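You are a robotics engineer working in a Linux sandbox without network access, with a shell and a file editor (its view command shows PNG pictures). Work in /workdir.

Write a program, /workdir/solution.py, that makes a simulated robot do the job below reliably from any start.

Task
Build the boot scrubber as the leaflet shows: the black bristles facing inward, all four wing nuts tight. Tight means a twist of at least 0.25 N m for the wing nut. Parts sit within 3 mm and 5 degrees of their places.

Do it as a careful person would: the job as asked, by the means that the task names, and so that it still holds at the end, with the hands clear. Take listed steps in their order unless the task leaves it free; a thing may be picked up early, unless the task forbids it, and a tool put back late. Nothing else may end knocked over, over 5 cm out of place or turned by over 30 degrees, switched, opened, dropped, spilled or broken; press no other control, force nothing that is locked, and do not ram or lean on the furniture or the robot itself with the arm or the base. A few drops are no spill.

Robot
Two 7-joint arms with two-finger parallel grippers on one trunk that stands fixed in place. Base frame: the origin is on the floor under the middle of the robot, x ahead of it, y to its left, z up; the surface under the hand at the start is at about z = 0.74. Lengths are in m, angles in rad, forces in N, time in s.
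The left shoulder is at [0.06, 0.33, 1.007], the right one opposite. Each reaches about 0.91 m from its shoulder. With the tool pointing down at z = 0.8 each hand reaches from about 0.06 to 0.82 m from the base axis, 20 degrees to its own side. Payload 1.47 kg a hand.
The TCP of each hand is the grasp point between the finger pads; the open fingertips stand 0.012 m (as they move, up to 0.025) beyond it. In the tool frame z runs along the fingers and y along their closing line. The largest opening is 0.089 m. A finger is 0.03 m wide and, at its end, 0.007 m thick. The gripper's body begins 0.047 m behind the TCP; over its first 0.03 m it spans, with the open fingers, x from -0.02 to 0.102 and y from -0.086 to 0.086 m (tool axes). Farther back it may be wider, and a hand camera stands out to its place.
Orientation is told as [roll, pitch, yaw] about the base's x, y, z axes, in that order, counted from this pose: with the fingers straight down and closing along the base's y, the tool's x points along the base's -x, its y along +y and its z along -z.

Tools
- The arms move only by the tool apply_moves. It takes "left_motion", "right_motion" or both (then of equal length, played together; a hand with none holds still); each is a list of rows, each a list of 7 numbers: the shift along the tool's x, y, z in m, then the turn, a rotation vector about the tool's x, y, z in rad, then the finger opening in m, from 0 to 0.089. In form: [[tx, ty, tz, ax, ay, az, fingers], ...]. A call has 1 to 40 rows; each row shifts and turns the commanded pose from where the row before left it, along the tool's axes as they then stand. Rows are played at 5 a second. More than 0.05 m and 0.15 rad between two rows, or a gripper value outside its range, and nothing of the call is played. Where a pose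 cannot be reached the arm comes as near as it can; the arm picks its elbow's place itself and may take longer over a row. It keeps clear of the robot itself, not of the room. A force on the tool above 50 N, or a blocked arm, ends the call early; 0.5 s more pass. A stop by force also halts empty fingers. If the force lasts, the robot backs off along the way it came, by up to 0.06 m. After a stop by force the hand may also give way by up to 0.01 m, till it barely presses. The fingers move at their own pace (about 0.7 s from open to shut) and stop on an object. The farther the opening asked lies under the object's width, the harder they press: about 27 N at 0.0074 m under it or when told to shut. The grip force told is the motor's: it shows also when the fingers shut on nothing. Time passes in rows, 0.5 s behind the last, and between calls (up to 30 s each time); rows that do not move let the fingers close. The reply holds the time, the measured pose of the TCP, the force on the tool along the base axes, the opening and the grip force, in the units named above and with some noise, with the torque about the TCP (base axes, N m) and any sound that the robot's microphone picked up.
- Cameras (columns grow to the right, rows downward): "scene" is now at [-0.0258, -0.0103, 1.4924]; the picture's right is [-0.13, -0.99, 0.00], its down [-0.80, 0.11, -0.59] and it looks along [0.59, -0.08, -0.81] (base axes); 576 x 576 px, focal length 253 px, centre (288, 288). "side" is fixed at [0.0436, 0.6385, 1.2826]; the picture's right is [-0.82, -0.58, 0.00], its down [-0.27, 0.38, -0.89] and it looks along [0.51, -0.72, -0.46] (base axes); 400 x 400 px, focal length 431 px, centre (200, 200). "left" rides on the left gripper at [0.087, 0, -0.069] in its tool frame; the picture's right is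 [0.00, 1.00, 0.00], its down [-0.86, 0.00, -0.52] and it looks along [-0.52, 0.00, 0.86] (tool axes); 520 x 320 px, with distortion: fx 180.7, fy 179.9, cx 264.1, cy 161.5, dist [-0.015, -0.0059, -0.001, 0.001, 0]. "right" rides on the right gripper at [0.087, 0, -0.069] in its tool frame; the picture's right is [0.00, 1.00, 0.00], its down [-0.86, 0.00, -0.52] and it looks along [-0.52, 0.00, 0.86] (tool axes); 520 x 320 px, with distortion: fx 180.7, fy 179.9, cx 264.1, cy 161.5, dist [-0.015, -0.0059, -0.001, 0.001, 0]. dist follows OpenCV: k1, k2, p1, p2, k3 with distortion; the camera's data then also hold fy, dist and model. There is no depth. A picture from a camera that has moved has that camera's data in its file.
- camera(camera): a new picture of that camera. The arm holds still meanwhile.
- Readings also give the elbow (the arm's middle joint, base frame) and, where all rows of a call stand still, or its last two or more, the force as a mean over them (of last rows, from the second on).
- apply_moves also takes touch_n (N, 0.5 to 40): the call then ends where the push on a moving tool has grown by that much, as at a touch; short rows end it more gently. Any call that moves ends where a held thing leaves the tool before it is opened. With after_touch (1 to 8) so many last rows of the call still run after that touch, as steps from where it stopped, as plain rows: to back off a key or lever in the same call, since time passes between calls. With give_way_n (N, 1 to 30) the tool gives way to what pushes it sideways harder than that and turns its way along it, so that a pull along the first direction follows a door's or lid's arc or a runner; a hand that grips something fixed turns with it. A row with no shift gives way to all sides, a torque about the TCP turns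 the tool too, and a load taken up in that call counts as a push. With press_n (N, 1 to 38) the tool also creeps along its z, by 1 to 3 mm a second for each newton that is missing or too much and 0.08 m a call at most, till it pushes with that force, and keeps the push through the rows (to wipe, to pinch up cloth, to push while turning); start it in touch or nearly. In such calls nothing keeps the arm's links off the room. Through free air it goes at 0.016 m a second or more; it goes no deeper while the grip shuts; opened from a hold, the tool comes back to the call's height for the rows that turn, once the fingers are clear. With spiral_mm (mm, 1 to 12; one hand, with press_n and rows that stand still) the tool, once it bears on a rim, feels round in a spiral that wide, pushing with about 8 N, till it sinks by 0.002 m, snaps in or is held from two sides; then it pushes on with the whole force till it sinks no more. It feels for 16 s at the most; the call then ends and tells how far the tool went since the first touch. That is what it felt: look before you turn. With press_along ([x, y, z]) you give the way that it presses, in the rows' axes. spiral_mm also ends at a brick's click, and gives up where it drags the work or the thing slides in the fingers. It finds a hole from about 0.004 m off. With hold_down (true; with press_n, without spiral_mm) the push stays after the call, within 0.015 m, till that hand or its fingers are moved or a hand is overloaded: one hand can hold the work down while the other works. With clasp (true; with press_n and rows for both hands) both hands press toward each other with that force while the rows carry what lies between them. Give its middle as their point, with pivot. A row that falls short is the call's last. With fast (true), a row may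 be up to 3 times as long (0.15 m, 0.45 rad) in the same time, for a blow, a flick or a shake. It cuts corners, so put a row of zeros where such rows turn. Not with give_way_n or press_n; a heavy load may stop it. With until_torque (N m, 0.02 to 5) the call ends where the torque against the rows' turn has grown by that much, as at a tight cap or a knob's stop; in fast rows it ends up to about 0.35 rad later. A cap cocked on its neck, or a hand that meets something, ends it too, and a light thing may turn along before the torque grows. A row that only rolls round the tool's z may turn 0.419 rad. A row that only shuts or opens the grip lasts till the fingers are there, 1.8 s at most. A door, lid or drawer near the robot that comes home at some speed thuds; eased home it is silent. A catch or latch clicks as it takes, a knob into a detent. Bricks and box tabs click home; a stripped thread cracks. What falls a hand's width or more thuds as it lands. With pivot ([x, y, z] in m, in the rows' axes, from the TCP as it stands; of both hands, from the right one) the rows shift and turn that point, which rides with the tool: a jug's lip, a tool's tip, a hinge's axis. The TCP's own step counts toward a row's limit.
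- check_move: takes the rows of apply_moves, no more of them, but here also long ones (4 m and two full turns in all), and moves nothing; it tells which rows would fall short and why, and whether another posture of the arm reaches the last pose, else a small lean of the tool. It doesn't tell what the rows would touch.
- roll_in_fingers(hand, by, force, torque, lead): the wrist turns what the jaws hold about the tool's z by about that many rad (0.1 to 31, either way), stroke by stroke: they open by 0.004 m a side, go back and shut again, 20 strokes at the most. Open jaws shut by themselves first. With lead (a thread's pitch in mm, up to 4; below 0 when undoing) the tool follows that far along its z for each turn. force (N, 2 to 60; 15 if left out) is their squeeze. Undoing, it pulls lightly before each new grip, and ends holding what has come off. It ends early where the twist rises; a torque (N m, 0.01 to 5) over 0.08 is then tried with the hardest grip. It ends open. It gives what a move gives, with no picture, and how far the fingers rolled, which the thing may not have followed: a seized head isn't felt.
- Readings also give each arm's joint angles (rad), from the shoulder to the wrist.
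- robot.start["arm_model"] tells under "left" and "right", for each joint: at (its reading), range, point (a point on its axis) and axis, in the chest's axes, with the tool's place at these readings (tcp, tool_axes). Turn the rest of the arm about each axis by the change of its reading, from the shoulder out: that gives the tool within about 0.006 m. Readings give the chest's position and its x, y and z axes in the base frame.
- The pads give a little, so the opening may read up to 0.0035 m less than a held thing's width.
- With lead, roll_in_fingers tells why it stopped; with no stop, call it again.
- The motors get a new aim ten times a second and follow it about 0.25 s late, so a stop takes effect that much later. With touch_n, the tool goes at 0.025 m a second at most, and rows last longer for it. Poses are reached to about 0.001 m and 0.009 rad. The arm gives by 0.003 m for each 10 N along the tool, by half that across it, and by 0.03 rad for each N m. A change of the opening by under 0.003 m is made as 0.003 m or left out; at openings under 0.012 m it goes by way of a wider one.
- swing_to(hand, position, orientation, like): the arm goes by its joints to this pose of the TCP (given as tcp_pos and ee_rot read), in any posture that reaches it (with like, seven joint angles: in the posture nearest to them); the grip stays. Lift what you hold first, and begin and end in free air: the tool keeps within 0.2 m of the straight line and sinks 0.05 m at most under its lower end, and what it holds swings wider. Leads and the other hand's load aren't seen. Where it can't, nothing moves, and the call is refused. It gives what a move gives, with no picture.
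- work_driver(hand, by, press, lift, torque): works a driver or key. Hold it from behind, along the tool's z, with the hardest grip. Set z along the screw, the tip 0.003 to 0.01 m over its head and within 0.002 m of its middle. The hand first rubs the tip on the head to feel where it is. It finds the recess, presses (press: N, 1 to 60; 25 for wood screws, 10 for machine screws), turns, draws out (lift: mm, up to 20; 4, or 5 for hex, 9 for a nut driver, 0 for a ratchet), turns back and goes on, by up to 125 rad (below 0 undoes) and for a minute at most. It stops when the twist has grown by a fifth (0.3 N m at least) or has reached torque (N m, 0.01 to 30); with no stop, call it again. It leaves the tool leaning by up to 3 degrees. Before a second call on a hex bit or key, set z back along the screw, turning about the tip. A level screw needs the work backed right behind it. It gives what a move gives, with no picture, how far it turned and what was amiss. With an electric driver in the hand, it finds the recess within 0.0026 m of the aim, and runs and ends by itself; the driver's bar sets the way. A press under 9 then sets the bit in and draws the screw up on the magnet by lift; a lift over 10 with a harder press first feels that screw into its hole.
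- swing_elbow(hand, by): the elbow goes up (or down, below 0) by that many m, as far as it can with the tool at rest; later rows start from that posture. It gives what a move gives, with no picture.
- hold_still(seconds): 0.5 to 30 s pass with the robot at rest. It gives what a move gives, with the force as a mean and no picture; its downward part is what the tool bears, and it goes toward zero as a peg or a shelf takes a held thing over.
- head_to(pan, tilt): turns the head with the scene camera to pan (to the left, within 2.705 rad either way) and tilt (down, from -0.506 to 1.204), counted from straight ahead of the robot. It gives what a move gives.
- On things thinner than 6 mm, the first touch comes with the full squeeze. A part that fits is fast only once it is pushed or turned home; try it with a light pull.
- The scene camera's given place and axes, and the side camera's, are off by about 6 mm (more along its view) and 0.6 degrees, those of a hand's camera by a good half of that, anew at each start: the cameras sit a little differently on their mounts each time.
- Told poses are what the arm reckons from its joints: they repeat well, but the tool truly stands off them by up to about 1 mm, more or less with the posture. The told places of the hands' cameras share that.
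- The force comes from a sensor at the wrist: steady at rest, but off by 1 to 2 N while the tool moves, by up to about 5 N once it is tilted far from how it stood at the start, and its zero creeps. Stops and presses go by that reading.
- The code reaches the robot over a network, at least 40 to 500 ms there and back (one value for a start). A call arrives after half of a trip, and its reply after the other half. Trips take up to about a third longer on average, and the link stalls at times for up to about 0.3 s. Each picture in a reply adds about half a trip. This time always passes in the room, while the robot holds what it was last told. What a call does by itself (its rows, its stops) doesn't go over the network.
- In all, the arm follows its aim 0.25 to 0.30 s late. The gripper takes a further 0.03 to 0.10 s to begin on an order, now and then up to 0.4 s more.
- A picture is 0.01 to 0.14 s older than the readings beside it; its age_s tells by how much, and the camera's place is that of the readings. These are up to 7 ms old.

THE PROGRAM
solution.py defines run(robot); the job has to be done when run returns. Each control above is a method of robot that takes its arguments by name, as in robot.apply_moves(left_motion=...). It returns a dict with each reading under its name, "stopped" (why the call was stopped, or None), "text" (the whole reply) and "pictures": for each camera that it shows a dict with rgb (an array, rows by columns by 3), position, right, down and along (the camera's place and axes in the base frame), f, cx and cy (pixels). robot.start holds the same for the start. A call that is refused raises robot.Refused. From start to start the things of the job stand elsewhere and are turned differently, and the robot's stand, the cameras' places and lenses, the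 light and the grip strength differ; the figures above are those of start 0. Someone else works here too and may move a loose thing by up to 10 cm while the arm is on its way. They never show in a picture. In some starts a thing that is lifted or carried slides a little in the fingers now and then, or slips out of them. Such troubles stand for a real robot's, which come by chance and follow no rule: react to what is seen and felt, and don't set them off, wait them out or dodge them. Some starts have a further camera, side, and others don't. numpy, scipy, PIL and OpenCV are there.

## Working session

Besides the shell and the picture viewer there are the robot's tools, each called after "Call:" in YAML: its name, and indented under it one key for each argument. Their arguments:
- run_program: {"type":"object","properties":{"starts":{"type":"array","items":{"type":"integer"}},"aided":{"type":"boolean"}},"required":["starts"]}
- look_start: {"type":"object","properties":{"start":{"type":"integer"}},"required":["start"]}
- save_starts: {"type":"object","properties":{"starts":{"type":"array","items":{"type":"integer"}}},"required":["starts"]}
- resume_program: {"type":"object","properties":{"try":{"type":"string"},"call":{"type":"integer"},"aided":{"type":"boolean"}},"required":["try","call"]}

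Start 0 reads:
t: 0.0
left_tcp_pos: [0.4563, 0.0769, 1.032]
left_ee_rot: [0.0, 0.0, 0.0]
left_force: [0.0, 0.0, 0.0]
left_wrist_torque: [0.0, 0.0, 0.0]
left_width: 0.0889
left_grip_force: 0.1
left_joint angles: [0.513, -0.03, 0.054, 1.887, 0.002, 1.283, -2.574]
left_elbow: [0.0971, 0.306, 1.3009]
right_tcp_pos: [0.3547, -0.1661, 1.0945]
right_ee_rot: [0.0, 0.0, 0.0]
right_force: [0.0, 0.0, 0.0]
right_wrist_torque: [0.0, 0.0, 0.0]
right_width: 0.0889
right_grip_force: 0.1
right_joint angles: [1.108, -0.536, -0.436, 2.117, -0.218, 1.52, -2.403]
right_elbow: [0.0311, -0.437, 1.2831]
chest position: [0.0001, 0.0, 1.0071]
chest axes: [[1.0, 0.0, 0.0], [0.0, 1.0, 0.0], [0.0, 0.0, 1.0]]
head pan, tilt: [-0.133, 0.937]
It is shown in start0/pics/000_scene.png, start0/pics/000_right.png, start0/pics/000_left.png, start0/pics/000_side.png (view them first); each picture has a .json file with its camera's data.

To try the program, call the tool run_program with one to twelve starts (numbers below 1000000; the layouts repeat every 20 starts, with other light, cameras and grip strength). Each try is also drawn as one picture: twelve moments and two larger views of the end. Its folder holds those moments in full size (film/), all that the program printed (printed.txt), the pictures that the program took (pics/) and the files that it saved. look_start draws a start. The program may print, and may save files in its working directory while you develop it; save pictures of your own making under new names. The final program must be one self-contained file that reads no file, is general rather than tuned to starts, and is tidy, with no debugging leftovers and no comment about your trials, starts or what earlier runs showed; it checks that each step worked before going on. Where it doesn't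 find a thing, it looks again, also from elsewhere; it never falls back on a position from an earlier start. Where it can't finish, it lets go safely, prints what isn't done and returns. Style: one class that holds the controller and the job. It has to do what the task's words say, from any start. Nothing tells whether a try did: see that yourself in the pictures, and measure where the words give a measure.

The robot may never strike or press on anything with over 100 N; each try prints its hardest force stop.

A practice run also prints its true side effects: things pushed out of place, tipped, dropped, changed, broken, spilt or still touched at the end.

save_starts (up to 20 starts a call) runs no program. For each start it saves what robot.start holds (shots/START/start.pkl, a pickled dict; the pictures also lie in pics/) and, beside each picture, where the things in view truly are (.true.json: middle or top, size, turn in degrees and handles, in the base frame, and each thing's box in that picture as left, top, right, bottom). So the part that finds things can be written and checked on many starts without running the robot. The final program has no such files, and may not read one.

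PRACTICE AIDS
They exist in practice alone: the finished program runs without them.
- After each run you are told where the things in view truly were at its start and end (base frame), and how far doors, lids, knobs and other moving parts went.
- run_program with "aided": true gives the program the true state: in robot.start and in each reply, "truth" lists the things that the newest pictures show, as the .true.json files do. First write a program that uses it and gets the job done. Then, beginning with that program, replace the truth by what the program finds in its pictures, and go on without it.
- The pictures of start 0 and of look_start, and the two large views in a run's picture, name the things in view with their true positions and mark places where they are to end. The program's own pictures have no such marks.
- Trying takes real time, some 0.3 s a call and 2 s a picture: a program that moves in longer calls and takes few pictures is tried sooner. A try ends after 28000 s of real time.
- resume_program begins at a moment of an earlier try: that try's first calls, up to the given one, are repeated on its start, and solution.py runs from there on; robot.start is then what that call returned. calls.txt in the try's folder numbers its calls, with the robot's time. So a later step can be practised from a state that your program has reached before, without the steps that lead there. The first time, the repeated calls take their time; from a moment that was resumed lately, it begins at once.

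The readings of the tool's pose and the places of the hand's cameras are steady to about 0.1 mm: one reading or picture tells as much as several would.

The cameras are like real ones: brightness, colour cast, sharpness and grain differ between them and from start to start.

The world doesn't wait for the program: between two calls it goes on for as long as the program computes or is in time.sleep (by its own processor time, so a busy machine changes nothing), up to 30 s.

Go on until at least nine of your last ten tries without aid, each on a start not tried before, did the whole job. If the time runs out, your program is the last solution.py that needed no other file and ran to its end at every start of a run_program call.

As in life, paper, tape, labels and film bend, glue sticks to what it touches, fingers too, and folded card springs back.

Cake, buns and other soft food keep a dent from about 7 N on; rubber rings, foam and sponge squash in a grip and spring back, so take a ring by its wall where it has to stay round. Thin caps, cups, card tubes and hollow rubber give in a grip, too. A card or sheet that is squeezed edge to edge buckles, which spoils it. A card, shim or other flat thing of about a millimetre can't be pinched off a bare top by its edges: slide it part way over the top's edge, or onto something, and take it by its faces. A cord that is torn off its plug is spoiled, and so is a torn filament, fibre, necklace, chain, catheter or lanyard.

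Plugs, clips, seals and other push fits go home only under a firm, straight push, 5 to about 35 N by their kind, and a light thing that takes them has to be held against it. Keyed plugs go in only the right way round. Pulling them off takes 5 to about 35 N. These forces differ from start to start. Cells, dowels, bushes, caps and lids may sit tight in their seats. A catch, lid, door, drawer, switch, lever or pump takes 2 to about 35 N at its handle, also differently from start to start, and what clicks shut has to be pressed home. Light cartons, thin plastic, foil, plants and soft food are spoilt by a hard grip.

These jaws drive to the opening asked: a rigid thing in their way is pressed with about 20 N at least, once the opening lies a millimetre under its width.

```bash
cd /workdir; ls -laR . | head -50; cat start0/pics/*.json; nproc; free -g; python3 -V; pip list 2>/dev/null
```

```text
.:
total 16
drwxr-xr-x  4 agent agent 4096 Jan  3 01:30 .
drwxr-xr-x 22 root  root  4096 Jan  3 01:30 ..
drwxr-xr-x  2 agent agent 4096 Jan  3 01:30 pics
drwxr-xr-x  3 agent agent 4096 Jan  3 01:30 start0

./pics:
total 8
drwxr-xr-x 2 agent agent 4096 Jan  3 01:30 .
drwxr-xr-x 4 agent agent 4096 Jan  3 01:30 ..

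./start0:
total 12
drwxr-xr-x 3 agent agent 4096 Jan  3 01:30 .
drwxr-xr-x 4 agent agent 4096 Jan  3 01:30 ..
drwxr-xr-x 2 agent agent 4096 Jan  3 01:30 pics

./start0/pics:
total 1312
drwxr-xr-x 2 agent agent   4096 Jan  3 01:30 .
drwxr-xr-x 3 agent agent   4096 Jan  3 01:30 ..
-rw-r--r-- 1 agent agent    272 Jan  1  1970 000_left.json
-rw-r--r-- 1 agent agent 266232 Jan  1  1970 000_left.png
-rw-r--r-- 1 agent agent    270 Jan  1  1970 000_right.json
-rw-r--r-- 1 agent agent 281678 Jan  1  1970 000_right.png
-rw-r--r-- 1 agent agent    200 Jan  1  1970 000_scene.json
-rw-r--r-- 1 agent agent 502097 Jan  1  1970 000_scene.png
-rw-r--r-- 1 agent agent    199 Jan  1  1970 000_side.json
-rw-r--r-- 1 agent agent 265779 Jan  1  1970 000_side.png
{"position": [0.3687, 0.0764, 1.1028], "right": [-0.0015, 1.0, 0.0017], "down": [0.8556, 0.0005, 0.5177], "along": [0.5177, 0.0022, -0.8556], "f": 180.7, "cx": 264.1, "cy": 161.5, "fy": 179.9, "dist": [-0.015, -0.0059, -0.001, 0.001, 0], "model": "radial", "age_s": 0.101}{"position": [0.2668, -0.164, 1.1643], "right": [-0.0009, 1.0, 0.0011], "down": [0.8558, 0.0003, 0.5173], "along": [0.5173, 0.0013, -0.8558], "f": 180.7, "cx": 264.1, "cy": 161.5, "fy": 179.9, "dist": [-0.015, -0.0059, -0.001, 0.001, 0], "model": "radial", "age_s": 0.1}{"position": [-0.0258, -0.0103, 1.4924], "right": [-0.133, -0.9911, 0.0], "down": [-0.7992, 0.1072, -0.5914], "along": [0.5862, -0.0786, -0.8063], "f": 253.3, "cx": 288.0, "cy": 288.0, "age_s": 0.098}{"position": [0.0436, 0.6385, 1.2826], "right": [-0.8172, -0.5763, 0.0], "down": [-0.2676, 0.3794, -0.8857], "along": [0.5104, -0.7238, -0.4643], "f": 430.6, "cx": 200.0, "cy": 200.0, "age_s": 0.102}2
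               total        used        free      shared  buff/cache   available
Mem:               3           0           3           0           0           3
Swap:              0           0           0
Python 3.13.15
```

View /workdir/start0/pics/000_scene.png

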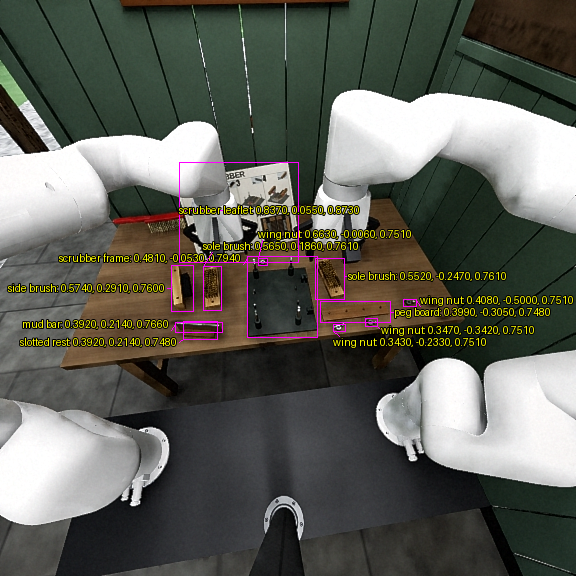

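View /workdir/start0/pics/000_right.png

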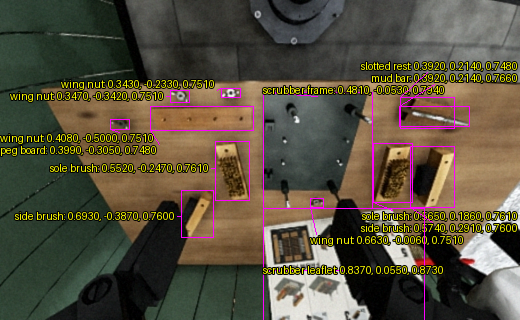

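View /workdir/start0/pics/000_left.png

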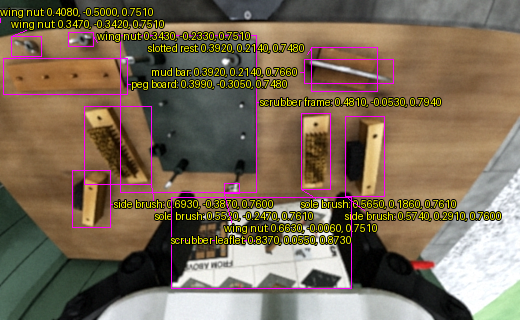

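View /workdir/start0/pics/000_side.png

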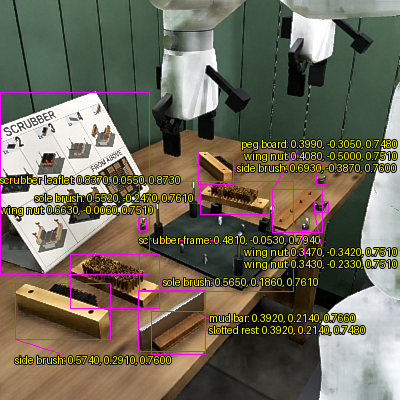

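Call:
save_starts:
  starts: [0,1,2,3,4,5,6,7,8,9,10,11,12,13,14,15,16,17,18,19]

```text
shots/0: start.pkl, pics/000_scene.true.json, pics/000_right.true.json, pics/000_left.true.json, pics/000_side.true.json
shots/1: start.pkl, pics/000_scene.true.json, pics/000_right.true.json, pics/000_left.true.json, pics/000_side.true.json
shots/2: start.pkl, pics/000_scene.true.json, pics/000_right.true.json, pics/000_left.true.json, pics/000_side.true.json
shots/3: start.pkl, pics/000_scene.true.json, pics/000_right.true.json, pics/000_left.true.json, pics/000_side.true.json
shots/4: start.pkl, pics/000_scene.true.json, pics/000_right.true.json, pics/000_left.true.json, pics/000_side.true.json
shots/5: start.pkl, pics/000_scene.true.json, pics/000_right.true.json, pics/000_left.true.json, pics/000_side.true.json
shots/6: start.pkl, pics/000_scene.true.json, pics/000_right.true.json, pics/000_left.true.json, pics/000_side.true.json
shots/7: start.pkl, pics/000_scene.true.json, pics/000_right.true.json, pics/000_left.true.json, pics/000_side.true.json
shots/8: start.pkl, pics/000_scene.true.json, pics/000_right.true.json, pics/000_left.true.json, pics/000_side.true.json
shots/9: start.pkl, pics/000_scene.true.json, pics/000_right.true.json, pics/000_left.true.json, pics/000_side.true.json
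shots/10: start.pkl, pics/000_scene.true.json, pics/000_right.true.json, pics/000_left.true.json, pics/000_side.true.json
shots/11: start.pkl, pics/000_scene.true.json, pics/000_right.true.json, pics/000_left.true.json, pics/000_side.true.json
shots/12: start.pkl, pics/000_scene.true.json, pics/000_right.true.json, pics/000_left.true.json, pics/000_side.true.json
shots/13: start.pkl, pics/000_scene.true.json, pics/000_right.true.json, pics/000_left.true.json, pics/000_side.true.json
shots/14: start.pkl, pics/000_scene.true.json, pics/000_right.true.json, pics/000_left.true.json, pics/000_side.true.json
shots/15: start.pkl, pics/000_scene.true.json, pics/000_right.true.json, pics/000_left.true.json, pics/000_side.true.json
shots/16: start.pkl, pics/000_scene.true.json, pics/000_right.true.json, pics/000_left.true.json, pics/000_side.true.json
shots/17: start.pkl, pics/000_scene.true.json, pics/000_right.true.json, pics/000_left.true.json, pics/000_side.true.json
shots/18: start.pkl, pics/000_scene.true.json, pics/000_right.true.json, pics/000_left.true.json, pics/000_side.true.json
shots/19: start.pkl, pics/000_scene.true.json, pics/000_right.true.json, pics/000_left.true.json, pics/000_side.true.json
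```

Call:
look_start:
  start: 1

```text
t: 0.0
left_tcp_pos: [0.3887, 0.0443, 1.0924]
left_ee_rot: [0.0, 0.0, 0.002]
left_force: [0.0, 0.0, 0.0]
left_wrist_torque: [0.0, 0.0, 0.0]
left_width: 0.0887
left_grip_force: 0.1
left_joint angles: [0.585, -0.145, 0.119, 1.838, 0.017, 1.447, -2.44]
left_elbow: [0.064, 0.3201, 1.3041]
right_tcp_pos: [0.373, -0.2735, 1.1211]
right_ee_rot: [0.0, 0.0, 0.002]
right_force: [0.0, 0.0, 0.0]
right_wrist_torque: [0.0, 0.0, 0.0]
right_width: 0.0887
right_grip_force: 0.0
right_joint angles: [1.328, -0.796, -0.681, 2.049, -0.475, 1.742, -2.419]
right_elbow: [0.049, -0.5129, 1.2408]
chest position: [-0.0, 0.0, 1.007]
chest axes: [[1.0, 0.0004, 0.0], [-0.0004, 1.0, 0.0], [0.0, 0.0, 1.0]]
head pan, tilt: [-0.115, 0.956]
pictures: runs/002_start1/pics/000_scene.png, runs/002_start1/pics/000_right.png, runs/002_start1/pics/000_left.png, runs/002_start1/pics/000_side.png
```

```bash
cd /workdir; ls -R shots/0 runs; cat shots/0/pics/000_scene.true.json; python3 -c "
import pickle
d=pickle.load(open('shots/0/start.pkl','rb'))
for k,v in d.items():
    if k=='pictures':
        for c,p in v.items(): print(c,{a:(b if a!='rgb' else b.shape) for a,b in p.items()})
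    else: print(repr(k),repr(v))
"; python3 -c "import numpy,scipy,cv2,PIL;print(numpy.__version__,scipy.__version__,cv2.__version__,PIL.__version__)"; python3 -c "import matplotlib" ; python3 -c "import torch"; python3 -c "import sklearn"; python3 -c "import numba"; which gcc g++ cc clang
```

```text
runs:
002_start1

runs/002_start1:
pics

runs/002_start1/pics:
000_left.json
000_left.png
000_right.json
000_right.png
000_scene.json
000_scene.png
000_side.json
000_side.png

shots/0:
pics
start.pkl

shots/0/pics:
000_left.json
000_left.png
000_left.true.json
000_right.json
000_right.png
000_right.true.json
000_scene.json
000_scene.png
000_scene.true.json
000_side.json
000_side.png
000_side.true.json
{"time_s": 0.0, "things": [{"name": "scrubber frame", "centre": [0.481, -0.053, 0.794], "size": [0.27, 0.225, 0.108], "yaw": -1.0, "tilt": 0, "foot_top_z": [0.74, 0.848], "box": [247, 256, 317, 337]}, {"name": "sole brush", "centre": [0.565, 0.186, 0.761], "size": [0.05, 0.18, 0.042], "yaw": -85.0, "tilt": 0, "foot_top_z": [0.74, 0.782], "box": [203, 266, 221, 310]}, {"name": "side brush", "centre": [0.574, 0.291, 0.76], "size": [0.056, 0.18, 0.04], "yaw": -78.0, "tilt": 0, "foot_top_z": [0.74, 0.78], "box": [171, 265, 193, 311]}, {"name": "sole brush", "centre": [0.552, -0.247, 0.761], "size": [0.05, 0.18, 0.042], "yaw": 98.0, "tilt": 0, "foot_top_z": [0.74, 0.782], "box": [315, 258, 344, 299]}, {"name": "side brush", "centre": [0.693, -0.387, 0.76], "size": [0.056, 0.18, 0.04], "yaw": -120.0, "tilt": 0, "foot_top_z": [0.74, 0.78]}, {"name": "mud bar", "centre": [0.392, 0.214, 0.766], "size": [0.14, 0.006, 0.045], "yaw": -101.0, "tilt": 0, "foot_top_z": [0.744, 0.789], "box": [175, 322, 222, 332]}, {"name": "wing nut", "centre": [0.663, -0.006, 0.751], "size": [0.041, 0.018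, 0.021], "yaw": -67.0, "tilt": 0, "foot_top_z": [0.74, 0.761], "box": [258, 258, 267, 265]}, {"name": "wing nut", "centre": [0.347, -0.342, 0.751], "size": [0.041, 0.018, 0.021], "yaw": 59.0, "tilt": 0, "foot_top_z": [0.74, 0.761], "box": [365, 318, 377, 326]}, {"name": "wing nut", "centre": [0.343, -0.233, 0.751], "size": [0.041, 0.018, 0.021], "yaw": -80.0, "tilt": 0, "foot_top_z": [0.74, 0.761], "box": [333, 324, 345, 331]}, {"name": "wing nut", "centre": [0.408, -0.5, 0.751], "size": [0.041, 0.018, 0.021], "yaw": 67.0, "tilt": 0, "foot_top_z": [0.74, 0.761], "box": [403, 299, 416, 306]}, {"name": "slotted rest", "centre": [0.392, 0.214, 0.748], "size": [0.1, 0.05, 0.016], "yaw": -101.0, "tilt": 0, "foot_top_z": [0.74, 0.756], "box": [183, 321, 217, 339]}, {"name": "peg board", "centre": [0.399, -0.305, 0.748], "size": [0.23, 0.05, 0.017], "yaw": -90.0, "tilt": 0, "foot_top_z": [0.74, 0.757], "box": [320, 301, 390, 322]}, {"name": "scrubber leaflet", "centre": [0.837, 0.055, 0.873], "size": [0.42, 0.193, 0.265], "yaw": -79.0, "tilt": 0, "foot_top_z": [0.74, 1.005], "box": [179, 162, 298, 262]}]}'stopped' None
'text' 't: 0.0\nleft_tcp_pos: [0.4563, 0.0769, 1.032]\nleft_ee_rot: [0.0, 0.0, 0.0]\nleft_force: [0.0, 0.0, 0.0]\nleft_wrist_torque: [0.0, 0.0, 0.0]\nleft_width: 0.0889\nleft_grip_force: 0.1\nleft_joint angles: [0.513, -0.03, 0.054, 1.887, 0.002, 1.283, -2.574]\nleft_elbow: [0.0971, 0.306, 1.3009]\nright_tcp_pos: [0.3547, -0.1661, 1.0945]\nright_ee_rot: [0.0, 0.0, 0.0]\nright_force: [0.0, 0.0, 0.0]\nright_wrist_torque: [0.0, 0.0, 0.0]\nright_width: 0.0889\nright_grip_force: 0.1\nright_joint angles: [1.108, -0.536, -0.436, 2.117, -0.218, 1.52, -2.403]\nright_elbow: [0.0311, -0.437, 1.2831]\nchest position: [0.0001, 0.0, 1.0071]\nchest axes: [[1.0, 0.0, 0.0], [0.0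, 1.0, 0.0], [0.0, 0.0, 1.0]]\nhead pan, tilt: [-0.133, 0.937]'
't' 0.0
'left_tcp_pos' [0.4563, 0.0769, 1.032]
'left_ee_rot' [0.0, 0.0, 0.0]
'left_force' [0.0, 0.0, 0.0]
'left_wrist_torque' [0.0, 0.0, 0.0]
'left_width' 0.0889
'left_grip_force' 0.1
'left_joint angles' [0.513, -0.03, 0.054, 1.887, 0.002, 1.283, -2.574]
'left_elbow' [0.0971, 0.306, 1.3009]
'right_tcp_pos' [0.3547, -0.1661, 1.0945]
'right_ee_rot' [0.0, 0.0, 0.0]
'right_force' [0.0, 0.0, 0.0]
'right_wrist_torque' [0.0, 0.0, 0.0]
'right_width' 0.0889
'right_grip_force' 0.1
'right_joint angles' [1.108, -0.536, -0.436, 2.117, -0.218, 1.52, -2.403]
'right_elbow' [0.0311, -0.437, 1.2831]
'chest position' [0.0001, 0.0, 1.0071]
'chest axes' [[1.0, 0.0, 0.0], [0.0, 1.0, 0.0], [0.0, 0.0, 1.0]]
'head pan, tilt' [-0.133, 0.937]
scene {'position': array([-0.0258, -0.0103,  1.4924]), 'right': array([-0.133 , -0.9911,  0.    ]), 'down': array([-0.7992,  0.1072, -0.5914]), 'along': array([ 0.5862, -0.0786, -0.8063]), 'f': 253.3, 'cx': 288.0, 'cy': 288.0, 'age_s': 0.098, 'rgb': (576, 576, 3)}
right {'position': array([ 0.2668, -0.164 ,  1.1643]), 'right': array([-9.0e-04,  1.0e+00,  1.1e-03]), 'down': array([8.558e-01, 3.000e-04, 5.173e-01]), 'along': array([ 0.5173,  0.0013, -0.8558]), 'f': 180.7, 'cx': 264.1, 'cy': 161.5, 'fy': 179.9, 'dist': array([-0.015 , -0.0059, -0.001 ,  0.001 ,  0.    ]), 'model': 'radial', 'age_s': 0.1, 'rgb': (320, 520, 3)}
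left {'position': array([0.3687, 0.0764, 1.1028]), 'right': array([-0.0015,  1.    ,  0.0017]), 'down': array([8.556e-01, 5.000e-04, 5.177e-01]), 'along': array([ 0.5177,  0.0022, -0.8556]), 'f': 180.7, 'cx': 264.1, 'cy': 161.5, 'fy': 179.9, 'dist': array([-0.015 , -0.0059, -0.001 ,  0.001 ,  0.    ]), 'model': 'radial', 'age_s': 0.101, 'rgb': (320, 520, 3)}
side {'position': array([0.0436, 0.6385, 1.2826]), 'right': array([-0.8172, -0.5763,  0.    ]), 'down': array([-0.2676,  0.3794, -0.8857]), 'along': array([ 0.5104, -0.7238, -0.4643]), 'f': 430.6, 'cx': 200.0, 'cy': 200.0, 'age_s': 0.102, 'rgb': (400, 400, 3)}
'arm_model' {'left': {'at': [0.51348, -0.02967, 0.05376, 1.88757, 0.0014, 1.28352, -2.57454], 'range': [[-3.05433, 3.05433], [-2.02458, 2.05949], [-3.05433, 3.05433], [-0.05236, 3.15905], [-3.05433, 3.05433], [-1.65806, 3.10669], [-3.05433, 3.05433]], 'point': [[0.06, 0.33, 0.0], [0.06, 0.33, 0.0], [0.0524, 0.3343, 0.2929], [0.0967, 0.3061, 0.2944], [0.3922, 0.1178, 0.2718], [0.3922, 0.1178, 0.2718], [0.4564, 0.077, 0.1748]], 'axis': [[0.0, 0.0, -1.0], [0.4913, 0.871, 0.0], [0.0258, -0.0146, -0.9996], [0.5374, 0.8434, 0.0016], [-0.8091, 0.515, 0.2832], [0.537, 0.8436, 0.0002], [-0.0003, -0.0001, 1.0]], 'slides': [False, False, False, False, False, False, False], 'tcp': [0.4564, 0.077, 0.025], 'tool_axes': [[-1.0, -0.0001, -0.0003], [-0.0001, 1.0, 0.0001], [0.0003, 0.0001, -1.0]]}, 'right': {'at': [1.10759, -0.53651, -0.43633, 2.11691, -0.21799, 1.52088, -2.40367], 'range': [[-3.05433, 3.05433], [-2.02458, 2.05949], [-3.05433, 3.05433], [-0.05236, 3.15905], [-3.05433, 3.05433], [-1.65806, 3.10669], [-3.05433, 3.05433]], 'point': [[0.06, -0.33, 0.0], [0.06, -0.33, 0.0], [-0.0069, -0.464, 0.2518], [0.0312, -0.4373, 0.2761], [0.2984, -0.2171, 0.3344], [0.2984, -0.2171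, 0.3344], [0.3546, -0.166, 0.2374]], 'axis': [[0.0, 0.0, 1.0], [-0.8946, 0.4468, 0.0], [-0.2284, -0.4573, 0.8595], [-0.6485, 0.7299, 0.216], [0.7391, 0.6717, -0.0504], [-0.6725, 0.7401, 0.0], [-0.0004, -0.0003, -1.0]], 'slides': [False, False, False, False, False, False, False], 'tcp': [0.3546, -0.1661, 0.0876], 'tool_axes': [[-1.0, 0.0004, 0.0004], [0.0004, 1.0, -0.0003], [-0.0004, -0.0003, -1.0]]}}
2.3.5 1.16.1 4.12.0 12.3.0Traceback (most recent call last):
  File "<string>", line 1, in <module>
    import matplotlib
ModuleNotFoundError: No module named 'matplotlib'
Traceback (most recent call last):
  File "<string>", line 1, in <module>
    import torch
ModuleNotFoundError: No module named 'torch'
Traceback (most recent call last):
  File "<string>", line 1, in <module>
    import sklearn
ModuleNotFoundError: No module named 'sklearn'
Traceback (most recent call last):
  File "<string>", line 1, in <module>
    import numba
ModuleNotFoundError: No module named 'numba'
which: no gcc in (/usr/local/sbin:/usr/local/bin:/usr/sbin:/usr/bin:/sbin:/bin)
which: no g++ in (/usr/local/sbin:/usr/local/bin:/usr/sbin:/usr/bin:/sbin:/bin)
which: no cc in (/usr/local/sbin:/usr/local/bin:/usr/sbin:/usr/bin:/sbin:/bin)
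which: no clang in (/usr/local/sbin:/usr/local/bin:/usr/sbin:/usr/bin:/sbin:/bin)
```

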